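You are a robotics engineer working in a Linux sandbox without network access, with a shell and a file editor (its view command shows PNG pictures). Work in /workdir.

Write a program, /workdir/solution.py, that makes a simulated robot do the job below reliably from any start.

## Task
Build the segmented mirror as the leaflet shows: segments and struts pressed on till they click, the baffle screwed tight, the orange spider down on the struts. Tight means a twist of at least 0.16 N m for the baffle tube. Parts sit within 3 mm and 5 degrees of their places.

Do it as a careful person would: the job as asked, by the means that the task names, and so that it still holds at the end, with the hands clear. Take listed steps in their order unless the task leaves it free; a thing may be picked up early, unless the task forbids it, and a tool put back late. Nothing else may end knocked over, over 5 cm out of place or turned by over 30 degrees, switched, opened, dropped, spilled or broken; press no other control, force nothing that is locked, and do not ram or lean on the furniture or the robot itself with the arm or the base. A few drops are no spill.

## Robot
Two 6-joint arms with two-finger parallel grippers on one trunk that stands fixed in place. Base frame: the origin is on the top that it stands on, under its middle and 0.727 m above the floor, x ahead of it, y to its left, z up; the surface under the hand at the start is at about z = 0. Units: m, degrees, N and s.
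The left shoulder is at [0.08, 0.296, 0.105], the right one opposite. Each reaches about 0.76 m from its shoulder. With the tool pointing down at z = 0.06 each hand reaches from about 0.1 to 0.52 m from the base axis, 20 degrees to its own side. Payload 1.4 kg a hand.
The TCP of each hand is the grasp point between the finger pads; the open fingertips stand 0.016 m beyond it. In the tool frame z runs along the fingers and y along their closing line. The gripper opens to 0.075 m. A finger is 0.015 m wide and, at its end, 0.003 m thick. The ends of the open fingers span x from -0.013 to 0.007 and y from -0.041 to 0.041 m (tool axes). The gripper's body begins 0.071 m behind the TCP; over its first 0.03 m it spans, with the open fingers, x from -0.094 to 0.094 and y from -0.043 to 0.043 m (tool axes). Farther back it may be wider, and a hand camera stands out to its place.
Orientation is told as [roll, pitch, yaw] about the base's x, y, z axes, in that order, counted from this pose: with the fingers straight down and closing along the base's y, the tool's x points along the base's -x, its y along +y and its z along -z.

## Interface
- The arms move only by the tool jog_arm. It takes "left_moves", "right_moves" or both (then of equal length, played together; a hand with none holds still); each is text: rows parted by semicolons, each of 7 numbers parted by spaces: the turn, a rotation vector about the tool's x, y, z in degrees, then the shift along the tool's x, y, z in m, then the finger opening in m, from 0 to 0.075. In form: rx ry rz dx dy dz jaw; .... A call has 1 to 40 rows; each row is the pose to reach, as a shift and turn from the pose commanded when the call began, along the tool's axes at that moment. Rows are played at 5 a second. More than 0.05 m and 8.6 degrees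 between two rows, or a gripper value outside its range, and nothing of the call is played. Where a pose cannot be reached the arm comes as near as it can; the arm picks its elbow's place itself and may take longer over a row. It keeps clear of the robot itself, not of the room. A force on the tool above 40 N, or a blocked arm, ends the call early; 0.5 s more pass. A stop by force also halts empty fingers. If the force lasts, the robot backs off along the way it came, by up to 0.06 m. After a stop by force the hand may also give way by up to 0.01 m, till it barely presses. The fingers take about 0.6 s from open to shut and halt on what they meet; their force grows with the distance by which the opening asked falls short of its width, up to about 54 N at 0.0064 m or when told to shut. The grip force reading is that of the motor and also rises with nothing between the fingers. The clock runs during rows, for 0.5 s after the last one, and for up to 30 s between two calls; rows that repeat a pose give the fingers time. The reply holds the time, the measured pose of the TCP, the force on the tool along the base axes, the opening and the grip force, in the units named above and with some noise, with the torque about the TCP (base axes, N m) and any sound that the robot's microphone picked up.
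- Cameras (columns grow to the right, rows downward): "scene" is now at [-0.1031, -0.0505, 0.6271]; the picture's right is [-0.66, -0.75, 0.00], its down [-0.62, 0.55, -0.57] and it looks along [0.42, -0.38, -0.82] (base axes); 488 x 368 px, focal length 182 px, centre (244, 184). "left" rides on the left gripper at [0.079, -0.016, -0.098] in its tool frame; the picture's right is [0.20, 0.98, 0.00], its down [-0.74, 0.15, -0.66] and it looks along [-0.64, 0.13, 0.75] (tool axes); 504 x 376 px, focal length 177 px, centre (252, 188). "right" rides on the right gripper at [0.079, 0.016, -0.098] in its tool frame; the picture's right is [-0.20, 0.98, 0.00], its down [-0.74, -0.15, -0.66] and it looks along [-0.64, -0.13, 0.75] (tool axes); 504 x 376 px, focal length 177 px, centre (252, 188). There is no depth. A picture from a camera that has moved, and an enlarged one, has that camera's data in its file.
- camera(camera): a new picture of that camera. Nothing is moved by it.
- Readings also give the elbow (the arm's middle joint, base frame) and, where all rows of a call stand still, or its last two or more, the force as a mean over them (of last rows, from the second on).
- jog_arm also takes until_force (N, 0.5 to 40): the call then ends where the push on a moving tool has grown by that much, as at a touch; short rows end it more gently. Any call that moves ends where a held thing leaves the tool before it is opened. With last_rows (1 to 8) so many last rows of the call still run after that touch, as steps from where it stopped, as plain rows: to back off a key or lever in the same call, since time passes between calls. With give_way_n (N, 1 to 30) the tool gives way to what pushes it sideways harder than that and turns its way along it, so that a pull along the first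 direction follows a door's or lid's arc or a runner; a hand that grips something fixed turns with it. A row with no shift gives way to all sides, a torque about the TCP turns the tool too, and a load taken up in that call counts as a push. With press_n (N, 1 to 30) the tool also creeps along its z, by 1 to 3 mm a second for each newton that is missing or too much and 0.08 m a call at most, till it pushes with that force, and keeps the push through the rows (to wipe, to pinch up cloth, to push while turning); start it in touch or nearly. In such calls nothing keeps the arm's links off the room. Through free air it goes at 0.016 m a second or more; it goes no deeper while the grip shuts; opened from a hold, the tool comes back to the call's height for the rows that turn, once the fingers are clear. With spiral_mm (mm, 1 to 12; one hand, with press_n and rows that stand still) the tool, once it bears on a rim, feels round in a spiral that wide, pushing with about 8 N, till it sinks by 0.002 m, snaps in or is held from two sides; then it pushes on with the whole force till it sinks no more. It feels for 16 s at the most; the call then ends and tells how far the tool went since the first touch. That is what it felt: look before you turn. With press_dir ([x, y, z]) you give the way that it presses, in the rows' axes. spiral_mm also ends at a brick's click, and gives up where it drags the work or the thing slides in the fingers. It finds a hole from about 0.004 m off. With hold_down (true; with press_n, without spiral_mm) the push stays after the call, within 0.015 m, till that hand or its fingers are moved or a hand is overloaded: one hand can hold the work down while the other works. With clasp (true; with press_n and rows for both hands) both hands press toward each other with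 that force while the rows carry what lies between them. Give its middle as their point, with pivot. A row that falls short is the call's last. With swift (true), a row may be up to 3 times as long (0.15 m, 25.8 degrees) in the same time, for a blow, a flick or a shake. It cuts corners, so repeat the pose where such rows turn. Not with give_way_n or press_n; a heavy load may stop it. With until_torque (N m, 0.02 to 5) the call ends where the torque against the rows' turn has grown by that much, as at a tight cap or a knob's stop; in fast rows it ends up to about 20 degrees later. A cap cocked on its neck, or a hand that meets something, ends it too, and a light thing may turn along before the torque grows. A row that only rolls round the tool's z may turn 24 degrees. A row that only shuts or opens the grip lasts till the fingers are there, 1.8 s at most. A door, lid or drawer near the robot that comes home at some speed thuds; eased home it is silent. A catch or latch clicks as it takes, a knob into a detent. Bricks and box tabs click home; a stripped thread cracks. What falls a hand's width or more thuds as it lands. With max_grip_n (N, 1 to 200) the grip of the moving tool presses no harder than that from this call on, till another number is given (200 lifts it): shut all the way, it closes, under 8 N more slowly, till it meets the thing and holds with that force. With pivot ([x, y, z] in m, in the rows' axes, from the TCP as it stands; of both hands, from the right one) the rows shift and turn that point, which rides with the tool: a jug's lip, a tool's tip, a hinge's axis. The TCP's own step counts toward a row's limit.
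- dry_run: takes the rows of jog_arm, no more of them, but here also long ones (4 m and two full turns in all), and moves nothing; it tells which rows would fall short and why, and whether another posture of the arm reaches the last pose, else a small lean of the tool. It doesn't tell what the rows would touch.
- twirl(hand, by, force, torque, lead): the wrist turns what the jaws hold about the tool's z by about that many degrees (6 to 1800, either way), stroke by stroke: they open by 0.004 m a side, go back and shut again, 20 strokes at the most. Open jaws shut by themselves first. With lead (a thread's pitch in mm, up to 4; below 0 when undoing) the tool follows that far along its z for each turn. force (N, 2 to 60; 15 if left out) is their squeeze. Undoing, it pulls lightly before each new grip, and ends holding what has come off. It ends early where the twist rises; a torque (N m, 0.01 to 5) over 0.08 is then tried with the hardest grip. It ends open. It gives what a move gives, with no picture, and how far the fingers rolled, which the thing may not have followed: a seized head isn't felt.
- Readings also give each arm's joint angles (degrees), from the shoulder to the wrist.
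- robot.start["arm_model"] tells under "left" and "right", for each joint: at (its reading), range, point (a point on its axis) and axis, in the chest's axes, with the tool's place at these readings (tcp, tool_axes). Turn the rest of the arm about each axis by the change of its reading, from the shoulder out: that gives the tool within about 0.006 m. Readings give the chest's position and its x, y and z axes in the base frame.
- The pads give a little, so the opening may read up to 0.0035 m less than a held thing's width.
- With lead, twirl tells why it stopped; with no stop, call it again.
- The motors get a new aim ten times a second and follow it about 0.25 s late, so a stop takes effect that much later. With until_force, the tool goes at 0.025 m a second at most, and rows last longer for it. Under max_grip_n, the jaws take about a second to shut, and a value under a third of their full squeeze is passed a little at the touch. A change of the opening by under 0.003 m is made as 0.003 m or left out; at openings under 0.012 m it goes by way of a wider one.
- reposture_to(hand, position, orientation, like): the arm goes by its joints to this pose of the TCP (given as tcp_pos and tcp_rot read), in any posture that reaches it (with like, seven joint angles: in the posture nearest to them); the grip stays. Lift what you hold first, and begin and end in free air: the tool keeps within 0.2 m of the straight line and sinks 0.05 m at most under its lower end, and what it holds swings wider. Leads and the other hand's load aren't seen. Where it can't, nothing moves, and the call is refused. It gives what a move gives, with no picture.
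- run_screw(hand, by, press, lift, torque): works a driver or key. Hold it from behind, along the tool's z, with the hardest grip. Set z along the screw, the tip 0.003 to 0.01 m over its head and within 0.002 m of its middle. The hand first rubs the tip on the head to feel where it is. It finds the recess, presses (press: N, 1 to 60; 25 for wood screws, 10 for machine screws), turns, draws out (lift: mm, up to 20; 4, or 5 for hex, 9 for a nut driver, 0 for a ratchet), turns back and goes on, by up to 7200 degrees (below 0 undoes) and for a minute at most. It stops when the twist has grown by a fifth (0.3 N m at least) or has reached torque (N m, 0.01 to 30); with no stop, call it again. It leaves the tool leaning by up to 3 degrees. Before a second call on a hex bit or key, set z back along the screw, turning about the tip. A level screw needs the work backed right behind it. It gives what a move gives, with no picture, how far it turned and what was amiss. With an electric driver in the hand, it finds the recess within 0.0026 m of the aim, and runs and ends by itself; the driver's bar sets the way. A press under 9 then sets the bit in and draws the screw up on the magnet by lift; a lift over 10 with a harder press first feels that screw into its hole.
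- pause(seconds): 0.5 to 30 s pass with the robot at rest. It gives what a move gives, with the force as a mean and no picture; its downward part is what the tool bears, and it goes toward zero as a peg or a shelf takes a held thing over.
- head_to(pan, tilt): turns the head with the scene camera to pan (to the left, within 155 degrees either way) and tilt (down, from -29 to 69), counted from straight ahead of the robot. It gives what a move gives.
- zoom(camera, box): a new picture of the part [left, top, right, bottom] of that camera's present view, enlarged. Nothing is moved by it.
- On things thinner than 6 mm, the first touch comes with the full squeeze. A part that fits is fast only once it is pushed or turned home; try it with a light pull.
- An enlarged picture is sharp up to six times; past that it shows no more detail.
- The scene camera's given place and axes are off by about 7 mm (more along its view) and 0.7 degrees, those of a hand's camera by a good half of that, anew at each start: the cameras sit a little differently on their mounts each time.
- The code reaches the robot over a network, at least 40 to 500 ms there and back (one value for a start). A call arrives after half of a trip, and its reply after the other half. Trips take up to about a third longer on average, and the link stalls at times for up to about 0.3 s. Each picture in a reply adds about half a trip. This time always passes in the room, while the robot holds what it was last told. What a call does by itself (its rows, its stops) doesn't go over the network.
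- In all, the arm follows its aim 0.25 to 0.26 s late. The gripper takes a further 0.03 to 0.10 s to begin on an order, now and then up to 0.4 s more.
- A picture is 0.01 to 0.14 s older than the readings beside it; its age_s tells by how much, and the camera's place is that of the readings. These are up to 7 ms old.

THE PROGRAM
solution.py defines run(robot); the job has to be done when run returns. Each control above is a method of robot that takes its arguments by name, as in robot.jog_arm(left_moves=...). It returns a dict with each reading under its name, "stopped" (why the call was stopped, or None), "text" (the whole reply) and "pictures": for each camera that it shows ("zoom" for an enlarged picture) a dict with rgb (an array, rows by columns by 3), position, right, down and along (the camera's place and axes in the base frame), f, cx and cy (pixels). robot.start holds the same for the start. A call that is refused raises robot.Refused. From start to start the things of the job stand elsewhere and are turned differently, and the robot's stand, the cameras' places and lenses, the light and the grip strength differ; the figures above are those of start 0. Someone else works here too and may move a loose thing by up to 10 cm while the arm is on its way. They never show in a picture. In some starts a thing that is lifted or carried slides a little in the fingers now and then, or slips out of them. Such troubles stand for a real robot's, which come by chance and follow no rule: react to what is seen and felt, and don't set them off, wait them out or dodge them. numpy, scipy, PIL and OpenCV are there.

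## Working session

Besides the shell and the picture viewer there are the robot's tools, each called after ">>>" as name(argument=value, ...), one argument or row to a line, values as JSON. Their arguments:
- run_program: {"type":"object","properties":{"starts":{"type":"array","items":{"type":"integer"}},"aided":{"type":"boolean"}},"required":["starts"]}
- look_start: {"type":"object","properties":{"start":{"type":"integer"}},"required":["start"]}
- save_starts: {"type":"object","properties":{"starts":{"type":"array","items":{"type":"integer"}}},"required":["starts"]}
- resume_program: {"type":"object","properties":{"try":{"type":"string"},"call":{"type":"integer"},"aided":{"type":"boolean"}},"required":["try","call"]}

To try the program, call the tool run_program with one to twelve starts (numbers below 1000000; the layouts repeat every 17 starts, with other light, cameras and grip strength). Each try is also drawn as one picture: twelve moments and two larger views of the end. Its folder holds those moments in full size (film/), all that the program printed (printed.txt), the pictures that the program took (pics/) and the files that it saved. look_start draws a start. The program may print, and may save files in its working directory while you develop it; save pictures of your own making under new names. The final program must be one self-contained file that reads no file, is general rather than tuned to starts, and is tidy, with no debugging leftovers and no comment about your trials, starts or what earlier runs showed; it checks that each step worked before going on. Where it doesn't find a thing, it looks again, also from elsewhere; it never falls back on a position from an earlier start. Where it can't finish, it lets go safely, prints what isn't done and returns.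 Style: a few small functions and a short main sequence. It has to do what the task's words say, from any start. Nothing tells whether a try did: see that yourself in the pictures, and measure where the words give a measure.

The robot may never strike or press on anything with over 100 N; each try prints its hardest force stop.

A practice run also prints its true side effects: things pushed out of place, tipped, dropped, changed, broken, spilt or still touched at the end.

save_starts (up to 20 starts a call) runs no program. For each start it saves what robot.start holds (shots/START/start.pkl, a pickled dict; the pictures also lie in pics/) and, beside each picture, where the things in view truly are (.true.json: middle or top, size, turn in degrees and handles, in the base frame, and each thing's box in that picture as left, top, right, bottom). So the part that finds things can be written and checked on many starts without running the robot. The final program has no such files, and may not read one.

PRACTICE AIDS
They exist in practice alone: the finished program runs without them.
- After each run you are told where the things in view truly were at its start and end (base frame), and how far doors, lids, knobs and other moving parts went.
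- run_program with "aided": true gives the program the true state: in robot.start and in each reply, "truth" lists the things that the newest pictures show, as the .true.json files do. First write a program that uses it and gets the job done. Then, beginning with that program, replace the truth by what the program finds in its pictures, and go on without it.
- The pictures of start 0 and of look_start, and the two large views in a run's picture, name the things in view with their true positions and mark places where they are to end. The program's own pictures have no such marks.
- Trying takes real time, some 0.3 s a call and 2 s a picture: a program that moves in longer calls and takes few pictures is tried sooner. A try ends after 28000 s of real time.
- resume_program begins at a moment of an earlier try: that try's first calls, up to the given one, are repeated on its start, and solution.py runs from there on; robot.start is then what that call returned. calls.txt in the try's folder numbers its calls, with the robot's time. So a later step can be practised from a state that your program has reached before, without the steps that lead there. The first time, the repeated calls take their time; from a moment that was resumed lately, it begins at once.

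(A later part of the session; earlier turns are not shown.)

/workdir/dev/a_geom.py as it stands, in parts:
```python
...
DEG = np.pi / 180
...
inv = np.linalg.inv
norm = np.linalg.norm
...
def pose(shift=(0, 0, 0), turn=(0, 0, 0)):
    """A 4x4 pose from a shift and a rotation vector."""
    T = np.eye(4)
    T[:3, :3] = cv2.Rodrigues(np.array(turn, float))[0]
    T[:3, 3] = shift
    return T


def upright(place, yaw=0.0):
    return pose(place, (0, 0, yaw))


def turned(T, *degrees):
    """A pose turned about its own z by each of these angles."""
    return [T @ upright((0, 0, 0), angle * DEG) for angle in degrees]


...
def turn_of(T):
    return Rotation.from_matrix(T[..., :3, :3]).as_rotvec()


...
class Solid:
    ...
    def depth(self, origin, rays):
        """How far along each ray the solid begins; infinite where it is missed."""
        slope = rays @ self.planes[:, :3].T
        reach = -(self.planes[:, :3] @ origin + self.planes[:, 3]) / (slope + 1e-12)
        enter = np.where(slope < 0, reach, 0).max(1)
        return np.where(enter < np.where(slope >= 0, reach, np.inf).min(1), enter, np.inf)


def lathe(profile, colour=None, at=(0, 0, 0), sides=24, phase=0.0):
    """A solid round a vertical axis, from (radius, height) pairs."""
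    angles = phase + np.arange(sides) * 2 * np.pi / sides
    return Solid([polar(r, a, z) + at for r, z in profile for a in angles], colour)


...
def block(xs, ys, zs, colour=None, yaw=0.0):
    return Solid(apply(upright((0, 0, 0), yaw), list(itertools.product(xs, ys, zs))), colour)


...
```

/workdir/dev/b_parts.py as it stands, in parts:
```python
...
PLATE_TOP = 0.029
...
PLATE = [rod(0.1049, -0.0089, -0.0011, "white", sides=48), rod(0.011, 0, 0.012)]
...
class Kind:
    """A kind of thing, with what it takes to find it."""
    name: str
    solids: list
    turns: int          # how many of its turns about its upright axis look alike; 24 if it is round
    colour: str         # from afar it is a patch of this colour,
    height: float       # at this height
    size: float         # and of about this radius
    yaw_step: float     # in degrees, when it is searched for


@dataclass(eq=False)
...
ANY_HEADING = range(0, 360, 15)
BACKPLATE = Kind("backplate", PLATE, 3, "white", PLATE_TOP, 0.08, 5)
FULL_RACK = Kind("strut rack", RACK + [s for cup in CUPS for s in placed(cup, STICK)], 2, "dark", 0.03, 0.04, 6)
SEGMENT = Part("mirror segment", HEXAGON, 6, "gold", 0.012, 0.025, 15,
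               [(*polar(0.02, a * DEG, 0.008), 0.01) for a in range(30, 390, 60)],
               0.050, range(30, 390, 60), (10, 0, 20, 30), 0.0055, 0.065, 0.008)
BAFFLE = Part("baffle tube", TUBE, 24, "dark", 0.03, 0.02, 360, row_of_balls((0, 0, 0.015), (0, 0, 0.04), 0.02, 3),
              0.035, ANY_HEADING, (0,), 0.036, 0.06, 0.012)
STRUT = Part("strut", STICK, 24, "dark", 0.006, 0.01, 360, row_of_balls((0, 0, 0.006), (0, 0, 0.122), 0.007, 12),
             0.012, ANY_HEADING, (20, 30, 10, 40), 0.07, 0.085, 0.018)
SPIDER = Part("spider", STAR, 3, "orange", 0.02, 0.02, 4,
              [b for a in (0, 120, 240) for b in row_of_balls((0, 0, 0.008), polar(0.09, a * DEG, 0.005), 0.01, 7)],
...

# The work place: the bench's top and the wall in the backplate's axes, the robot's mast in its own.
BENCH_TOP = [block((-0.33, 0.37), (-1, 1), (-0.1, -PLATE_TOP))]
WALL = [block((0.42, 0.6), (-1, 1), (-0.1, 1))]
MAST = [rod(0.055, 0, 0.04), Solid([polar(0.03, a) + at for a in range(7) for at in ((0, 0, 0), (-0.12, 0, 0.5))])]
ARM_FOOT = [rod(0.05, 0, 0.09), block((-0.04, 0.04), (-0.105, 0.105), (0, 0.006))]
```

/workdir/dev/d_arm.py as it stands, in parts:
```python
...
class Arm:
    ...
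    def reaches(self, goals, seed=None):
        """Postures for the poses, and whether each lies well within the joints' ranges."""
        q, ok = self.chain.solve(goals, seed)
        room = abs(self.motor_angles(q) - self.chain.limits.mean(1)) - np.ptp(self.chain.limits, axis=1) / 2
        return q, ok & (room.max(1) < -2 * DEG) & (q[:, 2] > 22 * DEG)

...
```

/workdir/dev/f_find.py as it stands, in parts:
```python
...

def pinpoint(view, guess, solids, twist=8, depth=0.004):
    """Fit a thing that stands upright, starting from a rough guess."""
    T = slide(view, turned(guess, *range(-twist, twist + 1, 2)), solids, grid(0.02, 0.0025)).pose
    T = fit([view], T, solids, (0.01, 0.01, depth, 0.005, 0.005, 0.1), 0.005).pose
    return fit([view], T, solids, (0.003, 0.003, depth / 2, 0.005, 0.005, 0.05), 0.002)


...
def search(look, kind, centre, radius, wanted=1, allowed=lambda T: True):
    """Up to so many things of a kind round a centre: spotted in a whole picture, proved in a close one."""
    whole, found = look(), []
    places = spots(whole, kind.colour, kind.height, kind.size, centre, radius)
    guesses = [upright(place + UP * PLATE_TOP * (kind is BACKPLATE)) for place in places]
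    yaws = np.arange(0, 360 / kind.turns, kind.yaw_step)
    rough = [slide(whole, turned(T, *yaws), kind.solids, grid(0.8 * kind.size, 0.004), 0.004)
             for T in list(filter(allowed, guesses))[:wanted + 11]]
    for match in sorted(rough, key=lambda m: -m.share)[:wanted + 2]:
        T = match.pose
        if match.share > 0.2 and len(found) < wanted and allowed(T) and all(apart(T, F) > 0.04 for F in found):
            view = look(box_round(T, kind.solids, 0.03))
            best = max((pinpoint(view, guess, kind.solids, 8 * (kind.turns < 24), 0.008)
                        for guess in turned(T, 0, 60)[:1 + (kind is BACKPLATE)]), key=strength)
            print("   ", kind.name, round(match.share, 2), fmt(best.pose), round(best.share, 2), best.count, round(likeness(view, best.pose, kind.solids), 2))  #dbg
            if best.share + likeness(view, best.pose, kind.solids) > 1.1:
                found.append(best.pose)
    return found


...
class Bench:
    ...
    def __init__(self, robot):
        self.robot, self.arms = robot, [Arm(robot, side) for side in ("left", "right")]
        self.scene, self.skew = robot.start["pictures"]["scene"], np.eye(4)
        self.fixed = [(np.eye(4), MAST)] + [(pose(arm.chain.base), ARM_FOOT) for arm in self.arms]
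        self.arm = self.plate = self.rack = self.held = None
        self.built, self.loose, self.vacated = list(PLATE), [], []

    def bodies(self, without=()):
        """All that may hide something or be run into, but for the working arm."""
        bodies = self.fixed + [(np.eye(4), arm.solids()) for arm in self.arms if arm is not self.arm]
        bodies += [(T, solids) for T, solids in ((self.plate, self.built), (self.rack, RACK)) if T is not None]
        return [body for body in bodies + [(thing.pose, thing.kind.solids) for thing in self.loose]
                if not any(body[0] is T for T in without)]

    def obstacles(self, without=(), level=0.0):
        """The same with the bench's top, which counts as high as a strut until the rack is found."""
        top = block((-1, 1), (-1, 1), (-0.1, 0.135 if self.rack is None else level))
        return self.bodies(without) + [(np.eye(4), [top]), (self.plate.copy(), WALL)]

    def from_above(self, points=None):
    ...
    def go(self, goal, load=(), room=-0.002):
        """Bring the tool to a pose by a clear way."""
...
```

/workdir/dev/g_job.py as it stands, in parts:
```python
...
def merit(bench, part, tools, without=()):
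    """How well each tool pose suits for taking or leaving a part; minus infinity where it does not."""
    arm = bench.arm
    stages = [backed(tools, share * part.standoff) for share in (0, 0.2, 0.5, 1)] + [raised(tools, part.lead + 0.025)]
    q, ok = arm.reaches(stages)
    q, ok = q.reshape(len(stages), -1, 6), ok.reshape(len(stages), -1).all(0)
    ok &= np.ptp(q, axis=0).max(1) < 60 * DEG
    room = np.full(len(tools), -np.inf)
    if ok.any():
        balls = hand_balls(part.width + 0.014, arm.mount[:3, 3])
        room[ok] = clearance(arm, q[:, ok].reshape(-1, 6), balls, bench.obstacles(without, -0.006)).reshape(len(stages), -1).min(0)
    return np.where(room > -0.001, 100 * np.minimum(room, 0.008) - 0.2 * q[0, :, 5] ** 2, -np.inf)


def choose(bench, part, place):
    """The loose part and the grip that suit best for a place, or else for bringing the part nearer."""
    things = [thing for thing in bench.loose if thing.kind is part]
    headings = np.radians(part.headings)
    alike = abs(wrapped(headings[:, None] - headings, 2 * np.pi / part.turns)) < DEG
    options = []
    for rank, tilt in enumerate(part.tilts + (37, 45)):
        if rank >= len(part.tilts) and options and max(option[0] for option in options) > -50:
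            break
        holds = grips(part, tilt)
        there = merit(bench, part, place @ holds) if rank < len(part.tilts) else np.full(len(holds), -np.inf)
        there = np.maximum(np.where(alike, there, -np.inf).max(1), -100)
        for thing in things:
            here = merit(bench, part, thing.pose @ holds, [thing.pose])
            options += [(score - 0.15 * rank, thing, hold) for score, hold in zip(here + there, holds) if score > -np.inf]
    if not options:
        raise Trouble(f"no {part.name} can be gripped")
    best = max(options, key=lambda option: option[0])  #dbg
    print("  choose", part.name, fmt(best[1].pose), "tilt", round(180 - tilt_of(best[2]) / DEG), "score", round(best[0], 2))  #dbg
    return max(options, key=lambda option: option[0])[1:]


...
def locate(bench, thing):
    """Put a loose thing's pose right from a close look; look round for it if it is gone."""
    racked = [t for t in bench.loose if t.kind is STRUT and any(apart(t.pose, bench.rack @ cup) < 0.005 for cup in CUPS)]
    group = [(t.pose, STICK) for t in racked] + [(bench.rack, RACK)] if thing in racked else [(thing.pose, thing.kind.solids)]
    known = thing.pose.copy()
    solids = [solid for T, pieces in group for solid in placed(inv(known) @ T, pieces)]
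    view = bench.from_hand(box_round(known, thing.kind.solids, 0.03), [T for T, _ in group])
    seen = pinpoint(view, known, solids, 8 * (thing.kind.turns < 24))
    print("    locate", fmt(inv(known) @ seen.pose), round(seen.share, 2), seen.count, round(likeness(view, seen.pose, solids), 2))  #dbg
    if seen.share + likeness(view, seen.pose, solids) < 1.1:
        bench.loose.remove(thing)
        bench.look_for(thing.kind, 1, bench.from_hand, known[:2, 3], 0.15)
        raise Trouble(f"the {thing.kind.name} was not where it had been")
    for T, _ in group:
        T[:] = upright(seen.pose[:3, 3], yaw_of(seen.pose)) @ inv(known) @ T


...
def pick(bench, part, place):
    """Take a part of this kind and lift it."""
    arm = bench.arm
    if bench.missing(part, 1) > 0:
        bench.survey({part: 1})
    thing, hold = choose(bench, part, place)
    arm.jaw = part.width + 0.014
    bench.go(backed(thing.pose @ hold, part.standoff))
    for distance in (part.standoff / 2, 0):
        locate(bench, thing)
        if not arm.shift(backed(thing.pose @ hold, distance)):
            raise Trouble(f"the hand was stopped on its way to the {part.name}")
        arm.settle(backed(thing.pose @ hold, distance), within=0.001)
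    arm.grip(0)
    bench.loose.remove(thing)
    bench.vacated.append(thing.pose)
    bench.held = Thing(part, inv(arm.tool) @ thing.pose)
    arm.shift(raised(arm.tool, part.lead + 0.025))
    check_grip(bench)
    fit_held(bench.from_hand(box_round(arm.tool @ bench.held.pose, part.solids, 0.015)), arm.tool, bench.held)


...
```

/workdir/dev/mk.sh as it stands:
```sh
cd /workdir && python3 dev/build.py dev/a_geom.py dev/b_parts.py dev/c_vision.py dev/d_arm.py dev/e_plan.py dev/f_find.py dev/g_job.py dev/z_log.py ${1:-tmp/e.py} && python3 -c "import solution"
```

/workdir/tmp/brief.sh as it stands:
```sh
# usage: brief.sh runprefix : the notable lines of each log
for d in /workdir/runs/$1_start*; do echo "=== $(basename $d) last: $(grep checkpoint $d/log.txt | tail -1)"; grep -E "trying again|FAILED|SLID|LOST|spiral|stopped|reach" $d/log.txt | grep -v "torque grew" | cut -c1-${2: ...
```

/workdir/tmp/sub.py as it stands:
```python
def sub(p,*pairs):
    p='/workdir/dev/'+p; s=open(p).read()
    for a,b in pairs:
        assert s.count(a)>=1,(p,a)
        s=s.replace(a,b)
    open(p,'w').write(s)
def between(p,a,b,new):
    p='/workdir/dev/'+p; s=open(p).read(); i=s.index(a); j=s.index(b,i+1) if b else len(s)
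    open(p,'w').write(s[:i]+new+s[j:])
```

```bash
cd /workdir/tmp && cat > p2.py <<'E'
from sub import *
sub('b_parts.py',('''    yaw_step: float     # in degrees, when it is searched for
''','''    yaw_step: float     # in degrees, when it is searched for
    rivals: list        # turns or shifts of it that look nearly alike
'''),
('"white", PLATE_TOP, 0.08, 5)','"white", PLATE_TOP, 0.08, 5, [upright((0, 0, 0), 60 * DEG)])'),
('2, "dark", 0.03, 0.04, 6)','2, "dark", 0.03, 0.04, 6,\n                 [pose((x, 0, 0)) for x in (-0.05, 0.05)])'),
('0.012, 0.025, 15,','0.012, 0.025, 15, [],'),('0.03, 0.02, 360,','0.03, 0.02, 360, [],'),('0.006, 0.01, 360,','0.006, 0.01, 360, [],'),('0.02, 0.02, 4,','0.02, 0.02, 4, [],'),
('''BENCH_TOP = [block((-0.33, 0.37), (-1, 1), (-0.1, -PLATE_TOP))]
''',''),("the bench's top and the wall","the wall"),
('''(0, 0.006))]
''','''(0, 0.006))]
SHOULDER = [lathe([(0.055, 0), (0.078, 0.08), (0.078, 0.14), (0.04, 0.172)], sides=12)]
'''))
sub('d_arm.py',('& (q[:, 2] > 22 * DEG)','& (q[:, 2] > 22 * DEG) & (q[:, 2] < 155 * DEG)'))
sub('f_find.py',('''            best = max((pinpoint(view, guess, kind.solids, 8 * (kind.turns < 24), 0.008)
                        for guess in turned(T, 0, 60)[:1 + (kind is BACKPLATE)]), key=strength)
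''','''            refine = lambda guess: pinpoint(view, guess, kind, 0.008 if kind is BACKPLATE else 0.0003)
            best = refine(T)
            best = max([best] + [refine(best.pose @ rival) for rival in kind.rivals], key=strength)
'''),
('''def pinpoint(view, guess, solids, twist=8, depth=0.004):
    """Fit a thing that stands upright, starting from a rough guess."""
''','''def pinpoint(view, guess, kind, depth, solids=None):
    """Fit a thing that stands upright, starting from a rough guess whose height is good to a depth."""
    solids, twist = solids or kind.solids, 8 * (kind.turns < 24)
'''),
('''        return self.bodies(without) + [(np.eye(4), [top]), (self.plate.copy(), WALL)]
''','''        return self.bodies(without) + [(np.eye(4), [top]), (self.plate, WALL), (pose(self.arm.chain.base), SHOULDER)]
'''),
('self.built, self.loose, self.vacated = list(PLATE), [], []','self.built, self.loose, self.vacated, self.tried = list(PLATE), [], [], []'))
sub('g_job.py',('pinpoint(view, known, solids, 8 * (thing.kind.turns < 24))','pinpoint(view, known, thing.kind, 0.004, solids)'),
('''            here = merit(bench, part, thing.pose @ holds, [thing.pose])
''','''            here = merit(bench, part, thing.pose @ holds, [thing.pose])
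            for tool in bench.tried:
                miss = inv(tool) @ thing.pose @ holds
                here -= 2 * (norm(miss[:, :3, 3], axis=1) < 0.02) * (norm(turn_of(miss), axis=1) < 35 * DEG)
'''),
('''    arm.jaw = part.width + 0.014
    bench.go(''','''    bench.tried.append(thing.pose @ hold)
    arm.jaw = part.width + 0.014
    bench.go('''),
('''    bench.loose.remove(thing)
    bench.vacated''','''    bench.loose.remove(thing)
    bench.tried.pop()
    bench.vacated'''),
('np.where(room > -0.001,','np.where(room > -0.002,'),
)
E
python3 p2.py; cd /workdir; sh dev/mk.sh
```

```text
(no output)
```

>>> run_program(
  starts=[3,4,5,6,7,8,9,10,11,12,13,14],
  aided=true,
)

```text
start 3: the program ran to its end; ended at 1129 s after 616 calls; force stops 0; side effects: none; picture: runs/021_start3/film.png
truly, at the start (base frame, m): secondary mirror spider middle [0.191, -0.715, 0.014], turned -8.0 degrees; mirror segment middle [0.167, -0.164, 0.008], turned 172.0 degrees; mirror segment middle [0.295, -0.195, 0.008], turned 156.0 degrees; mirror segment middle [0.159, -0.063, 0.008], turned -59.0 degrees; mirror segment middle [0.253, -0.041, 0.008], turned -63.0 degrees; mirror segment middle [0.064, -0.11, 0.008], turned -33.0 degrees; mirror segment middle [0.223, 0.055, 0.008], turned -10.0 degrees; baffle tube middle [0.35, -0.524, 0.028], turned 15.0 degrees; carbon strut middle [0.23, -0.495, 0.069], turned -90.0 degrees; carbon strut middle [0.23, -0.545, 0.069], turned -90.0 degrees; carbon strut middle [0.23, -0.595, 0.069], turned -90.0 degrees; leaflet middle [0.5, -0.387, 0.133], turned -88.0 degrees; coil shield middle [0.18, 0.34, 0.01], turned -90.0 degrees
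truly, at the end (base frame, m): secondary mirror spider middle [0.249, -0.301, 0.159], turned 30.0 degrees; mirror segment middle [0.305, -0.346, 0.04], turned 151.0 degrees; mirror segment middle [0.215, -0.346, 0.04], turned 31.0 degrees; mirror segment middle [0.215, -0.294, 0.04], turned -150.0 degrees; mirror segment middle [0.305, -0.294, 0.04], turned -149.0 degrees; mirror segment middle [0.26, -0.268, 0.04], turned -89.0 degrees; mirror segment middle [0.26, -0.372, 0.04], turned -90.0 degrees; baffle tube middle [0.26, -0.32, 0.056], turned -42.0 degrees; carbon strut middle [0.215, -0.242, 0.094], turned -43.0 degrees; carbon strut middle [0.35, -0.32, 0.094], turned -15.0 degrees; carbon strut middle [0.215, -0.398, 0.094], turned -61.0 degrees; coil shield middle [0.18, 0.34, 0.01], turned -90.0 degrees; leaflet middle [0.5, -0.387, 0.133], turned -88.0 degrees

start 4: the simulator could not run this start; take another

start 5: the program did not end by itself; ended at 206 s after 147 calls; force stops 0; side effects: sm segment4 is still touched; picture: runs/021_start5/film.png
truly, at the start (base frame, m): secondary mirror spider middle [0.596, 0.358, 0.014], turned 98.0 degrees; mirror segment middle [0.103, 0.162, 0.008], turned -139.0 degrees; mirror segment middle [0.425, 0.162, 0.008], turned -42.0 degrees; mirror segment middle [0.298, -0.048, 0.008], turned 104.0 degrees; mirror segment middle [0.23, 0.198, 0.008], turned 28.0 degrees; mirror segment middle [0.34, 0.103, 0.008], turned -43.0 degrees; mirror segment middle [0.258, 0.045, 0.008], turned 154.0 degrees; baffle tube middle [0.392, 0.516, 0.028], turned -89.0 degrees; carbon strut middle [0.47, 0.442, 0.069], turned 45.0 degrees; carbon strut middle [0.506, 0.477, 0.069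], turned 45.0 degrees; carbon strut middle [0.541, 0.513, 0.069], turned 45.0 degrees; leaflet middle [0.224, 0.578, 0.133], turned 48.0 degrees
truly, at the end (base frame, m): secondary mirror spider middle [0.596, 0.358, 0.014], turned 98.0 degrees; mirror segment middle [0.103, 0.162, 0.008], turned -139.0 degrees; mirror segment middle [0.275, 0.353, 0.04], turned -15.0 degrees; mirror segment middle [0.312, 0.39, 0.04], turned 165.0 degrees; mirror segment middle [0.23, 0.198, 0.008], turned 28.0 degrees; mirror segment middle [0.288, 0.304, 0.06], turned -75.0 degrees; mirror segment middle [0.362, 0.376, 0.04], turned -135.0 degrees; baffle tube middle [0.392, 0.516, 0.028], turned -89.0 degrees; carbon strut middle [0.47, 0.442, 0.069], turned 45.0 degrees; carbon strut middle [0.506, 0.477, 0.069], turned 45.0 degrees; carbon strut middle [0.541, 0.513, 0.069], turned 45.0 degrees; leaflet middle [0.224, 0.578, 0.133], turned 48.0 degrees

start 6: the simulator could not run this start; take another

start 7: the program ran to its end; ended at 20261 s after 13016 calls; force stops 0; side effects: none; picture: runs/021_start7/film.png
truly, at the start (base frame, m): secondary mirror spider middle [0.666, -0.573, 0.014], turned 16.0 degrees; mirror segment middle [0.368, -0.443, 0.008], turned -139.0 degrees; mirror segment middle [0.063, -0.093, 0.008], turned 151.0 degrees; mirror segment middle [0.193, -0.192, 0.008], turned 143.0 degrees; mirror segment middle [0.245, -0.119, 0.008], turned -142.0 degrees; mirror segment middle [0.183, -0.364, 0.008], turned -115.0 degrees; mirror segment middle [0.207, -0.047, 0.008], turned 128.0 degrees; baffle tube middle [0.457, -0.469, 0.028], turned -53.0 degrees; carbon strut middle [0.513, -0.4, 0.069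], turned -45.0 degrees; carbon strut middle [0.548, -0.435, 0.069], turned -45.0 degrees; carbon strut middle [0.583, -0.47, 0.069], turned -45.0 degrees
truly, at the end (base frame, m): secondary mirror spider middle [0.666, -0.573, 0.014], turned 16.0 degrees; mirror segment middle [0.424, -0.204, 0.04], turned -105.0 degrees; mirror segment middle [0.373, -0.218, 0.04], turned 135.0 degrees; mirror segment middle [0.36, -0.268, 0.04], turned -165.0 degrees; mirror segment middle [0.46, -0.241, 0.04], turned -165.0 degrees; mirror segment middle [0.397, -0.305, 0.04], turned -44.0 degrees; mirror segment middle [0.447, -0.291, 0.04], turned 75.0 degrees; baffle tube middle [0.422, -0.243, 0.061], turned 156.0 degrees; carbon strut middle [0.583, -0.47, 0.069], turned -45.0 degrees; leaflet middle [0.59, -0.146, 0.133], turned -46.0 degrees

start 8: the simulator could not run this start; take another

start 9: the program ran to its end; ended at 360 s after 225 calls; force stops 1, the hardest at 44 N; side effects: none; picture: runs/021_start9/film.png
truly, at the start (base frame, m): secondary mirror spider middle [0.213, -0.093, 0.014], turned -162.0 degrees; mirror segment middle [0.323, 0.426, 0.008], turned 120.0 degrees; mirror segment middle [0.151, 0.229, 0.008], turned -150.0 degrees; mirror segment middle [0.437, 0.366, 0.008], turned 22.0 degrees; mirror segment middle [0.271, 0.293, 0.008], turned 23.0 degrees; mirror segment middle [0.498, 0.628, 0.008], turned 65.0 degrees; baffle tube middle [0.058, 0.142, 0.028], turned -129.0 degrees; carbon strut middle [0.237, 0.124, 0.069], turned -135.0 degrees; carbon strut middle [0.202, 0.088, 0.069], turned -135.0 degrees; carbon strut middle [0.166, 0.053, 0.069], turned -135.0 degrees; leaflet middle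 [0.569, 0.097, 0.133], turned -127.0 degrees
truly, at the end (base frame, m): secondary mirror spider middle [0.213, -0.093, 0.014], turned -162.0 degrees; mirror segment middle [0.345, 0.19, 0.04], turned 45.0 degrees; mirror segment middle [0.151, 0.229, 0.008], turned -150.0 degrees; mirror segment middle [0.395, 0.176, 0.04], turned -75.0 degrees; mirror segment middle [0.419, 0.263, 0.04], turned 45.0 degrees; mirror segment middle [0.432, 0.213, 0.04], turned 45.0 degrees; mirror segment middle [0.368, 0.277, 0.04], turned 45.0 degrees; baffle tube middle [0.058, 0.142, 0.028], turned -129.0 degrees; carbon strut middle [0.237, 0.124, 0.069], turned -135.0 degrees; carbon strut middle [0.202, 0.088, 0.069], turned -135.0 degrees; carbon strut middle [0.166, 0.053, 0.069], turned -135.0 degrees; leaflet middle [0.569, 0.097, 0.133], turned -127.0 degrees; computer board middle [-0.093, -0.122, 0.02], turned -140.0 degrees

start 10: the program ran to its end; ended at 486 s after 260 calls; force stops 0; side effects: none; picture: runs/021_start10/film.png
truly, at the start (base frame, m): secondary mirror spider middle [0.449, -0.553, 0.014], turned 127.0 degrees; mirror segment middle [0.252, -0.096, 0.008], turned -103.0 degrees; mirror segment middle [0.23, -0.285, 0.008], turned 178.0 degrees; mirror segment middle [0.278, -0.372, 0.008], turned -39.0 degrees; mirror segment middle [0.151, -0.194, 0.008], turned -141.0 degrees; mirror segment middle [-0.002, -0.198, 0.008], turned 76.0 degrees; mirror segment middle [0.179, -0.002, 0.008], turned -91.0 degrees; baffle tube middle [0.239, -0.447, 0.028], turned 36.0 degrees; carbon strut middle [0.477, -0.364, 0.069], turned -45.0 degrees; carbon strut middle [0.513, -0.4, 0.069], turned -45.0 degrees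; carbon strut middle [0.548, -0.435, 0.069], turned -45.0 degrees; leaflet middle [0.57, -0.152, 0.133], turned -50.0 degrees
truly, at the end (base frame, m): secondary mirror spider middle [0.449, -0.553, 0.014], turned 127.0 degrees; mirror segment middle [0.412, -0.256, 0.04], turned -165.0 degrees; mirror segment middle [0.338, -0.182, 0.04], turned -166.0 degrees; mirror segment middle [0.388, -0.169, 0.04], turned -45.0 degrees; mirror segment middle [0.325, -0.233, 0.04], turned -105.0 degrees; mirror segment middle [-0.002, -0.198, 0.008], turned 76.0 degrees; mirror segment middle [0.425, -0.206, 0.04], turned -105.0 degrees; baffle tube middle [0.239, -0.447, 0.028], turned 36.0 degrees; carbon strut middle [0.477, -0.364, 0.069], turned -45.0 degrees; carbon strut middle [0.513, -0.4, 0.069], turned -45.0 degrees; carbon strut middle [0.548, -0.435, 0.069], turned -45.0 degrees; leaflet middle [0.57, -0.152, 0.133], turned -50.0 degrees

start 11: the program ran to its end; ended at 395 s after 227 calls; force stops 0; side effects: none; picture: runs/021_start11/film.png
truly, at the start (base frame, m): secondary mirror spider middle [0.671, 0.395, 0.014], turned 62.0 degrees; mirror segment middle [0.178, 0.28, 0.008], turned 91.0 degrees; mirror segment middle [0.46, 0.235, 0.008], turned 0.0 degrees; mirror segment middle [0.396, 0.073, 0.008], turned 150.0 degrees; mirror segment middle [0.107, 0.128, 0.008], turned 118.0 degrees; mirror segment middle [0.271, -0.088, 0.008], turned 177.0 degrees; mirror segment middle [0.251, 0.173, 0.008], turned -87.0 degrees; baffle tube middle [0.35, 0.135, 0.028], turned -140.0 degrees; carbon strut middle [0.47, 0.442, 0.069], turned 45.0 degrees; carbon strut middle [0.506, 0.477, 0.069], turned 45.0 degrees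; carbon strut middle [0.541, 0.513, 0.069], turned 45.0 degrees; leaflet middle [0.223, 0.558, 0.133], turned 46.0 degrees
truly, at the end (base frame, m): secondary mirror spider middle [0.671, 0.395, 0.014], turned 62.0 degrees; mirror segment middle [0.178, 0.28, 0.008], turned 91.0 degrees; mirror segment middle [0.362, 0.376, 0.04], turned 45.0 degrees; mirror segment middle [0.275, 0.353, 0.04], turned -135.0 degrees; mirror segment middle [0.339, 0.289, 0.04], turned 165.0 degrees; mirror segment middle [0.288, 0.303, 0.04], turned 165.0 degrees; mirror segment middle [0.312, 0.39, 0.04], turned -15.0 degrees; baffle tube middle [0.35, 0.135, 0.028], turned -140.0 degrees; carbon strut middle [0.47, 0.442, 0.069], turned 45.0 degrees; carbon strut middle [0.506, 0.477, 0.069], turned 45.0 degrees; leaflet middle [0.223, 0.558, 0.133], turned 46.0 degrees; coil shield middle [-0.085, -0.184, 0.01], turned 45.0 degrees

start 12: the program ran to its end; ended at 453 s after 227 calls; force stops 0; side effects: none; picture: runs/021_start12/film.png
truly, at the start (base frame, m): secondary mirror spider middle [0.627, -0.657, 0.014], turned -131.0 degrees; mirror segment middle [0.26, -0.277, 0.008], turned -24.0 degrees; mirror segment middle [0.15, -0.213, 0.008], turned -104.0 degrees; mirror segment middle [0.35, -0.37, 0.008], turned 149.0 degrees; mirror segment middle [0.248, -0.163, 0.008], turned -24.0 degrees; mirror segment middle [0.286, -0.071, 0.008], turned -55.0 degrees; mirror segment middle [0.103, -0.028, 0.008], turned 69.0 degrees; baffle tube middle [0.443, -0.505, 0.028], turned -161.0 degrees; carbon strut middle [0.513, -0.4, 0.069], turned -45.0 degrees; carbon strut middle [0.548, -0.435, 0.069], turned -45.0 degrees; carbon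 strut middle [0.583, -0.47, 0.069], turned -45.0 degrees; coil shield middle [-0.113, 0.156, 0.01], turned -45.0 degrees
truly, at the end (base frame, m): secondary mirror spider middle [0.627, -0.657, 0.014], turned -131.0 degrees; mirror segment middle [0.373, -0.218, 0.04], turned -45.0 degrees; mirror segment middle [0.15, -0.213, 0.008], turned -104.0 degrees; mirror segment middle [0.424, -0.204, 0.04], turned 75.0 degrees; mirror segment middle [0.46, -0.241, 0.04], turned -45.0 degrees; mirror segment middle [0.447, -0.291, 0.04], turned -105.0 degrees; mirror segment middle [0.36, -0.268, 0.04], turned 75.0 degrees; baffle tube middle [0.443, -0.505, 0.028], turned -161.0 degrees; carbon strut middle [0.513, -0.4, 0.069], turned -45.0 degrees; carbon strut middle [0.548, -0.435, 0.069], turned -45.0 degrees; carbon strut middle [0.583, -0.47, 0.069], turned -45.0 degrees; leaflet middle [0.56, -0.128, 0.133], turned -45.0 degrees; coil shield middle [-0.113, 0.156, 0.01], turned -45.0 degrees

start 13: the program ran to its end; ended at 432 s after 321 calls; force stops 3, the hardest at 49 N; side effects: sm segment0 is still touched; picture: runs/021_start13/film.png
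truly, at the start (base frame, m): secondary mirror spider middle [0.125, 0.107, 0.014], turned -146.0 degrees; mirror segment middle [0.664, -0.446, 0.008], turned 132.0 degrees; mirror segment middle [0.404, -0.147, 0.008], turned 112.0 degrees; mirror segment middle [0.445, -0.331, 0.008], turned -172.0 degrees; mirror segment middle [0.505, -0.454, 0.008], turned 151.0 degrees; mirror segment middle [0.572, -0.285, 0.008], turned 106.0 degrees; mirror segment middle [0.34, -0.446, 0.008], turned 128.0 degrees; baffle tube middle [0.244, -0.133, 0.028], turned 146.0 degrees; carbon strut middle [0.194, -0.166, 0.069], turned 135.0 degrees; carbon strut middle [0.159, -0.131, 0.069], turned 135.0 degrees; carbon strut middle [0.124, -0.095, 0.069], turned 135.0 degrees; leaflet middle [0.229, -0.562, 0.133], turned 134.0 degrees
truly, at the end (base frame, m): secondary mirror spider middle [0.125, 0.107, 0.014], turned -146.0 degrees; mirror segment middle [0.307, -0.265, 0.074], turned 135.0 degrees; mirror segment middle [0.26, -0.274, 0.04], turned 74.0 degrees; mirror segment middle [0.247, -0.325, 0.04], turned -106.0 degrees; mirror segment middle [0.284, -0.361, 0.04], turned 134.0 degrees; mirror segment middle [0.347, -0.298, 0.04], turned 134.0 degrees; mirror segment middle [0.334, -0.348, 0.04], turned 135.0 degrees; baffle tube middle [0.244, -0.133, 0.028], turned 146.0 degrees; carbon strut middle [0.194, -0.166, 0.069], turned 135.0 degrees; carbon strut middle [0.159, -0.131, 0.069], turned 135.0 degrees; carbon strut middle [0.124, -0.095, 0.069], turned 135.0 degrees; leaflet middle [0.229, -0.562, 0.133], turned 134.0 degrees; computer board middle [-0.051, 0.164, 0.02], turned 130.0 degrees; battery board middle [-0.131, 0.244, 0.022], turned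 139.0 degrees

start 14: the simulator could not run this start; take another
```

```bash
cd /workdir; ls runs | grep 021; sh tmp/brief.sh 021 220 8; df -h . | tail -1; free -g
```

```text
021_start10
021_start11
021_start12
021_start13
021_start14
021_start3
021_start4
021_start5
021_start6
021_start7
021_start8
021_start9
=== 021_start10 last: == checkpoint 5 call 254 clock 478.6
    held [0.8 0.1 4.9] [ 0.3  -0.05 -0.38] 0.75 62 | [ 0.5 -0.   5.5] [-0.63 -3.08 -0.25] 0.88 67 | SLID
no mirror segment can be gripped; trying again
FAILED the mirror segment could not be put on
=== 021_start11 last: == checkpoint 5 call 221 clock 386.9
    held [ 1.4 -0.3  2.9] [ 0.71 -0.07  1.14] 0.64 83 | [0.8 0.  4.6] [ 0.11 -3.86  0.14] 0.87 111 | SLID
the mirror segment was not where it had been; trying again
no mirror segment can be gripped; trying again
FAILED the mirror segment could not be put on
=== 021_start12 last: == checkpoint 5 call 221 clock 444.3
    held [-0.  -0.4 -2.6] [-1.36  0.04  2.88] 0.16 31 | [0.1 0.2 0.5] [-0.48 24.68 -0.16] 0.96 163 | SLID
   . 384.8 tool [ 96.9 -25.2  37.3] [ -0.23  -9.98 159.62] F [0.8 0.3 1.7] w 0.0634 0.1 ["right hand out of reach, approached as far as the arm can: row 4 (row 4: the arm would meet the robot's body; short by 0.008 m and
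the hand was stopped on its way to the mirror segment; trying again
no mirror segment can be gripped; trying again
FAILED the mirror segment could not be put on
=== 021_start13 last: == checkpoint 5 call 213 clock 270.6
the mirror segment was not where it had been; trying again
    held [ 0.1  0.  -0.3] [-0.36 -0.04 -0.37] 0.76 57 | [-0.3 -0.2  0.4] [ 0.09 -0.58  0.36] 0.85 63 | SLID
the mirror segment did not click; trying again
    held [1.2 0.  0.4] [ 0.63  0.   -0.38] 0.49 36 | [ 0.1 -0.1 -0.3] [0.05 2.65 0.52] 0.64 47 | SLID
   . 370.7 tool [ 314.3 -258.1   55.9] [ -0.41 -46.39 -14.36] F [-8.4 -0.6  6.7] w 0.0492 54.2 ['stops so far: 1, the hardest at 42 N', 'stopped in row 1 (right hand): the force on the tool passed its limit at 42 N (the 
the mirror segment did not click; trying again
    held [ 0.  -0.2  0.1] [-0.27  0.05  1.4 ] 0.52 39 | [-0.1  0.  -0.3] [-0.05  1.96  0.32] 0.57 43 | SLID
the mirror segment did not click; trying again
=== 021_start14 last: == checkpoint 3 call 159 clock 261.0
=== 021_start3 last: == checkpoint 11 call 616 clock 1128.8
    held [-0.3  0.6 -0.4] [-1.05 -0.2  -0.26] 0.71 142 | [-0.5  0.6 -0.1] [-0.76 -0.91 -0.12] 0.79 157 | SLID
    held [ 0.2 -0.9 -0.7] [-0.51 -0.16  0.36] 0.74 122 | [-0.  -1.  -0.1] [-0.6  -1.13  0.45] 0.84 137 | SLID
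    held [-1.5 -0.4 -3. ] [-2.34 -0.02  3.31] 0.42 76 | [1.8 0.  1.4] [ -0.05 -19.43   0.66] 0.94 160 | SLID
   . 501.4 tool [ 244.2 -347.5   75.7] [ -1.72   9.84 120.02] F [ 4.  -0.1  2.3] w 0.0494 52.0 ["right hand out of reach, approached as far as the arm can: row 1 (row 1: the arm would meet the robot's body; short by 0.00
   . 502.4 tool [ 244.2 -347.5   75.7] [ -1.72   9.84 120.02] F [3.3 0.5 1.2] w 0.0494 51.8 ["right hand out of reach, approached as far as the arm can: row 1 (row 1: the arm would meet the robot's body; short by 0.003 m
   . 503.5 tool [ 244.2 -347.7   75.7] [ -1.72   9.84 120.02] F [ 3.  -0.1  1.4] w 0.0494 51.9 ["right hand out of reach, approached as far as the arm can: row 1 (row 1: the arm would meet the robot's body; short by 0.00
   . 504.6 tool [ 244.2 -347.7   75.7] [ -1.72   9.84 120.02] F [ 2.8 -0.5  0.8] w 0.0494 51.4 ["right hand out of reach, approached as far as the arm can: row 1 (row 1: the arm would meet the robot's body; short by 0.00
   . 505.6 tool [ 244.2 -347.7   75.6] [ -1.72   9.84 120.02] F [ 3.4 -0.1  1.6] w 0.0494 51.3 ["right hand out of reach, approached as far as the arm can: row 1 (row 1: the arm would meet the robot's body; short by 0.00
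=== 021_start4 last: == checkpoint 2 call 127 clock 190.9
   . 212.0 tool [314.4 -83.4  72.4] [-0.09 -9.4  33.54] F [-0.4  1.5  0.3] w 0.0 39.9 ['stopped in row 10 (right hand): the held thing left the tool; the commanded pose is now the measured one']
the arm was stopped on its way; trying again
      LOST at [315.9 -82.   53.9] [ -0.76   0.4  -56.54] [{'name': 'mirror segment', 'centre': [0.447, -0.291, 0.04], 'size': [0.05, 0.058, 0.016], 'yaw': -105.0, 'tilt': 0, 'foot_top_z': [0.032, 0.048]}, {'name': 'mirro
=== 021_start5 last: == checkpoint 3 call 132 clock 184.8
=== 021_start6 last: == checkpoint 3 call 146 clock 276.4
the mirror segment was not where it had been; trying again
=== 021_start7 last: == checkpoint 6 call 261 clock 486.3
    held [-1.   0.2 -0.7] [-1.14 -0.14  0.02] 0.79 157 | [-1.2  0.1 -0.2] [-1.17 -1.02  0.16] 0.90 173 | SLID
   . 542.5 tool [ 415.3 -253.    81.1] [  0.26   0.   132.31] F [ 1.  -0.3  0. ] w 0.0484 0.1 ['right hand out of reach, approached as far as the arm can: row 14 (row 14: joint 6 at its end (1 is at the shoulder); short 
   . 559.4 tool [ 418.5 -249.1   80.5] [   0.5     1.58 -114.55] F [ 1.5  4.1 -0.4] w 0.0325 28.0 ['right hand out of reach, approached as far as the arm can: row 3 (row 3: joint 6 at its end (1 is at the shoulder); shor
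   . 568.4 tool [ 413.4 -259.9   82.2] [  -0.64   -0.58 -116.13] F [-0.5  0.1  0.1] w 0.032 29.0 ['right hand out of reach, approached as far as the arm can: row 1 (row 1: joint 6 at its end (1 is at the shoulder); short
   . 569.9 tool [ 413.5 -260.9   81.9] [  -0.74   -0.48 -116.23] F [-3.4  3.4  0.1] w 0.032 29.3 ['right hand out of reach, approached as far as the arm can: row 3 (row 3: joint 6 at its end (1 is at the shoulder); short
   . 574.2 tool [ 413.3 -263.7   81.2] [  -0.74   -0.18 -117.02] F [4.8 0.4 1.2] w 0.0481 0.0 ['right hand out of reach, approached as far as the arm can: row 2 (row 2: joint 6 at its end (1 is at the shoulder); short by
   . 577.5 tool [ 412.2 -262.1   82. ] [  -0.83   -0.08 -116.72] F [-2.6  0.   1. ] w 0.032 28.9 ['right hand out of reach, approached as far as the arm can: row 1 (row 1: joint 6 at its end (1 is at the shoulder); short
   . 586.9 tool [ 414.9 -258.    80.3] [  -0.93    0.33 -116.2 ] F [ 1.1 -0.6 -0.3] w 0.0333 26.6 ['right hand out of reach, approached as far as the arm can: row 1 (row 1: joint 6 at its end (1 is at the shoulder); shor
=== 021_start8 last: == checkpoint 2 call 113 clock 181.0
the mirror segment was not where it had been; trying again
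    held [ 0.1  0.1 -0.2] [ 1.2  -0.08  0.14] 0.69 91 | [-0.4 -0.1  0.8] [ 1.45 -1.8   0.5 ] 0.84 109 | SLID
=== 021_start9 last: == checkpoint 5 call 219 clock 353.2
   . 317.0 tool [365.9 274.3  51.8] [ -0.47 -36.27  15.32] F [-11.5  -1.4  15.4] w 0.0493 50.6 ['stops so far: 1, the hardest at 44 N', 'stopped in row 1 (left hand): the force on the tool passed its limit at 44 N (the r
no mirror segment can be gripped; trying again
FAILED the mirror segment could not be put on
/dev/vda        252G  3.3G   78G   4% /
               total        used        free      shared  buff/cache   available
Mem:               3           0           3           0           0           3
Swap:              0           0           0
```

```bash
cd /workdir; sed -n '/checkpoint 6/,$p' runs/021_start7/log.txt | head -60 | cut -c1-330; du -sh runs/021_start7; ls runs/021_start4 runs/021_start5; tail -3 runs/021_start5/printed.txt; tail -3 runs/021_start5/calls.txt | cut -c1-200
```

```text
== checkpoint 6 call 261 clock 486.3
  choose baffle tube [ 464.8 -468.2   -0.6] [-0.44 -0.09  1.91] tilt 0 score 0.0
    locate [-2.4 -1.8  0.4] [-0.31  0.16  0.32] 1.0 109 0.99
    locate [0.3 0.3 0.5] [-0.7  -0.03  1.61] 0.99 113 0.99
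    held [ 1.6 -0.9 -0.3] [-0.77 -0.04 -0.21] 0.88 121 | [ 2.3 -0.7 -0.9] [-0.63 -0.85 -0.31] 0.86 120 | 
    held [-0.2 -0.   0.4] [ 0.05  0.02 -0.23] 0.89 91 | [-0.7 -0.1  0.9] [-0.05  0.63 -0.1 ] 0.89 91 | 
      plate [-0.3 -0.  -0.1] [ 0.09 -0.    0.06] 0.82 393 rel [ 0.4  0.2 37. ] [-0.07  0.15 -0.06]
    held [-0.1  0.   0.2] [0.12 0.03 0.05] 0.78 79 | [-0.9 -0.2  0.8] [-0.13  1.01 -0.21] 0.81 82 | 
      plate [0.  0.4 0.1] [0.11 0.05 0.09] 0.82 426 rel [-0.  -0.2 22.9] [ 0.03  0.03 -0.07]
    held [ 0.  0. -0.] [0.12 0.02 0.2 ] 0.70 73 | [-0.2 -0.   0.2] [-0.05  0.42  0.13] 0.71 75 | 
      plate [-0.2 -0.2  0.2] [0.12 0.07 0.01] 0.8 433 rel [ 0.5 -0.3 15.2] [ 0.11 -0.07 -0.27]
      lower [-0.7 -0.1 13.8] lag 0.3 [2.5 0.5 0.8]
      lower [-0.5 -0.5 12.3] lag 0.8 [1.2 0.  0.6]
      lower [-0.1 -0.  11.4] lag 1.9 [ 0.4 -0.4  0.9]
      lower [0.2 0.2 8.6] lag 1.1 [-2.5 -0.5  0.2]
      lower [-0.1  0.2  6.4] lag 0.9 [0.5 0.5 1.8]
      lower [ 0.1 -0.2  4.6] lag 1.1 [1.  0.2 1.2]
      lower [ 0.5 -0.1  2. ] lag 0.5 [-3.4 -0.6  0.4]
      lower [1.4 0.6 1.1] lag 1.6 [6.5 0.2 6.8]
      lower [1.4 0.7 1. ] lag 3.4 [9.  1.8 9.3]
      lower [1.6 0.9 0.2] lag 4.6 [ 7.7  1.5 13.1]
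      lower [ 1.8  0.6 -0.3] lag 6.0 [ 6.7  1.3 17.5]
   . 542.5 tool [ 415.3 -253.    81.1] [  0.26   0.   132.31] F [ 1.  -0.3  0. ] w 0.0484 0.1 ['right hand out of reach, approached as far as the arm can: row 14 (row 14: joint 6 at its end (1 is at the shoulder); short by 0.001 m and 3.0 degrees)']
   . 559.4 tool [ 418.5 -249.1   80.5] [   0.5     1.58 -114.55] F [ 1.5  4.1 -0.4] w 0.0325 28.0 ['right hand out of reach, approached as far as the arm can: row 3 (row 3: joint 6 at its end (1 is at the shoulder); short by 0.002 m and 3.0 degrees)']
      stroke -5 False [-0.18, -0.08, 0.04] [ 1.5  4.1 -0.4] [-3.2 -3.4 49.4] [ 179.37   -1.6  -130.09]
      proof [-0.24, -0.21, 0.09]
   . 568.4 tool [ 413.4 -259.9   82.2] [  -0.64   -0.58 -116.13] F [-0.5  0.1  0.1] w 0.032 29.0 ['right hand out of reach, approached as far as the arm can: row 1 (row 1: joint 6 at its end (1 is at the shoulder); short by 0.005 m and 2.0 degrees)']
      stroke -9 False [0.01, -0.04, 0.01] [-0.5  0.1  0.1] [ 4.7  5.7 51.1] [-179.49    0.55 -131.68]
   . 569.9 tool [ 413.5 -260.9   81.9] [  -0.74   -0.48 -116.23] F [-3.4  3.4  0.1] w 0.032 29.3 ['right hand out of reach, approached as far as the arm can: row 3 (row 3: joint 6 at its end (1 is at the shoulder); short by 0.003 m and 3.0 degrees)']
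      proof [-0.34, -0.38, -0.03]
   . 574.2 tool [ 413.3 -263.7   81.2] [  -0.74   -0.18 -117.02] F [4.8 0.4 1.2] w 0.0481 0.0 ['right hand out of reach, approached as far as the arm can: row 2 (row 2: joint 6 at its end (1 is at the shoulder); short by 0.006 m and 2.0 degrees)']
   . 577.5 tool [ 412.2 -262.1   82. ] [  -0.83   -0.08 -116.72] F [-2.6  0.   1. ] w 0.032 28.9 ['right hand out of reach, approached as far as the arm can: row 1 (row 1: joint 6 at its end (1 is at the shoulder); short by 0.009 m and 2.0 degrees)']
      stroke -14 False [0.06, 0.0, -0.01] [-2.6  0.   1. ] [ 6.4  7.5 50.8] [-179.3     0.05 -132.26]
      proof [-0.32, -0.29, -0.03]
   . 586.9 tool [ 414.9 -258.    80.3] [  -0.93    0.33 -116.2 ] F [ 1.1 -0.6 -0.3] w 0.0333 26.6 ['right hand out of reach, approached as far as the arm can: row 1 (row 1: joint 6 at its end (1 is at the shoulder); short by 0.006 m and 2.0 degrees)']
      stroke -18 False [0.03, 0.02, -0.05] [ 1.1 -0.6 -0.3] [ 2.7  4.2 49.2] [-179.21   -0.35 -131.75]
      proof [-0.19, -0.01, -0.07]
   . 596.4 tool [ 415.6 -256.5   81.2] [  -0.22    0.71 -115.98] F [-6.5  0.8 -0.2] w 0.033 25.5 ['right hand out of reach, approached as far as the arm can: row 1 (row 1: joint 6 at its end (1 is at the shoulder); short by 0.004 m and 2.0 degrees)']
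      stroke -22 False [-0.02, -0.14, 0.05] [-6.5  0.8 -0.2] [ 1.6  3.  50. ] [-179.91   -0.73 -131.53]
      proof [-0.1, 0.09, 0.04]
   . 605.2 tool [ 414.3 -258.2   81.4] [  -0.63    0.22 -116.1 ] F [2.8 1.1 0. ] w 0.033 24.8 ['right hand out of reach, approached as far as the arm can: row 1 (row 1: joint 6 at its end (1 is at the shoulder); short by 0.008 m and 3.0 degrees)']
      stroke -27 False [0.13, 0.07, -0.02] [2.8 1.1 0. ] [ 3.3  4.3 50.3] [-179.51   -0.24 -131.65]
      proof [-0.22, -0.08, -0.03]
   . 614.7 tool [ 415.8 -256.7   81.1] [  -0.53    0.41 -115.9 ] F [ 2.9  2.2 -0.9] w 0.0328 25.5 ['right hand out of reach, approached as far as the arm can: row 1 (row 1: joint 6 at its end (1 is at the shoulder); short by 0.006 m and 2.0 degrees)']
      stroke -31 False [0.02, 0.09, -0.02] [ 2.9  2.2 -0.9] [ 1.4  3.3 49.9] [-179.61   -0.44 -131.45]
      proof [-0.21, -0.35, -0.07]
   . 624.4 tool [ 415.  -258.    80.8] [  -0.52    0.51 -116.09] F [2.1 0.4 0.1] w 0.032 28.5 ['right hand out of reach, approached as far as the arm can: row 1 (row 1: joint 6 at its end (1 is at the shoulder); short by 0.006 m and 2.0 degrees)']
      stroke -36 False [-0.01, 0.04, 0.0] [2.1 0.4 0.1] [ 2.5  4.2 49.6] [-179.61   -0.54 -131.64]
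      proof [-0.37, -0.42, -0.04]
   . 633.6 tool [ 415.2 -257.8   81.5] [  -0.42    0.61 -115.99] F [ 3.3 -0.1  2.2] w 0.0322 28.3 ['right hand out of reach, approached as far as the arm can: row 1 (row 1: joint 6 at its end (1 is at the shoulder); short by 0.006 m and 2.0 degrees)']
      stroke -40 False [-0.02, 0.15, 0.02] [ 3.3 -0.1  2.2] [ 2.3  4.1 50.3] [-179.72   -0.63 -131.54]
      proof [-0.43, -0.23, -0.03]
   . 642.4 tool [ 415.2 -258.    81. ] [  -0.62    0.21 -115.9 ] F [-3.5 -0.1  0.5] w 0.0325 28.5 ['right hand out of reach, approached as far as the arm can: row 1 (row 1: joint 6 at its end (1 is at the shoulder); short by 0.006 m and 2.0 degrees)']
      stroke -45 False [0.08, -0.04, 0.01] [-3.5 -0.1  0.5] [ 2.3  4.4 49.9] [-179.51   -0.24 -131.45]
      proof [-0.41, -0.25, 0.01]
   . 651.8 tool [ 415.1 -258.2   81.1] [  -0.21    0.8  -115.98] F [-5.9  1.5  0.2] w 0.0328 30.2 ['right hand out of reach, approached as far as the arm can: row 1 (row 1: joint 6 at its end (1 is at the shoulder); short by 0.006 m and 2.0 degrees)']
      stroke -50 False [-0.14, 0.03, 0.01] [-5.9  1.5  0.2] [ 2.5  4.5 49.9] [-179.92   -0.83 -131.53]
      proof [-0.34, -0.14, -0.01]
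   . 661.4 tool [ 415.5 -257.1   81.5] [  -0.52    0.61 -115.89] F [-5.4  2.8  0.7] w 0.033 25.8 ['right hand out of reach, approached as far as the arm can: row 1 (row 1: joint 6 at its end (1 is at the shoulder); short by 0.006 m and 2.0 degrees)']
      stroke -54 False [-0.17, 0.0, 0.07] [-5.4  2.8  0.7] [ 1.8  3.6 50.3] [-179.62   -0.63 -131.44]
160M	runs/021_start7
runs/021_start4:
cp_0.pkl
cp_1.pkl
cp_2.pkl
log.txt
pics
printed.txt
solution.py

runs/021_start5:
calls.txt
cp_0.pkl
cp_1.pkl
cp_2.pkl
cp_3.pkl
film
film.png
log.txt
pics
printed.txt
solution.py
145 202.8 s zoom
146 204.8 s jog_arm
147 206.2 s jog_arm
```

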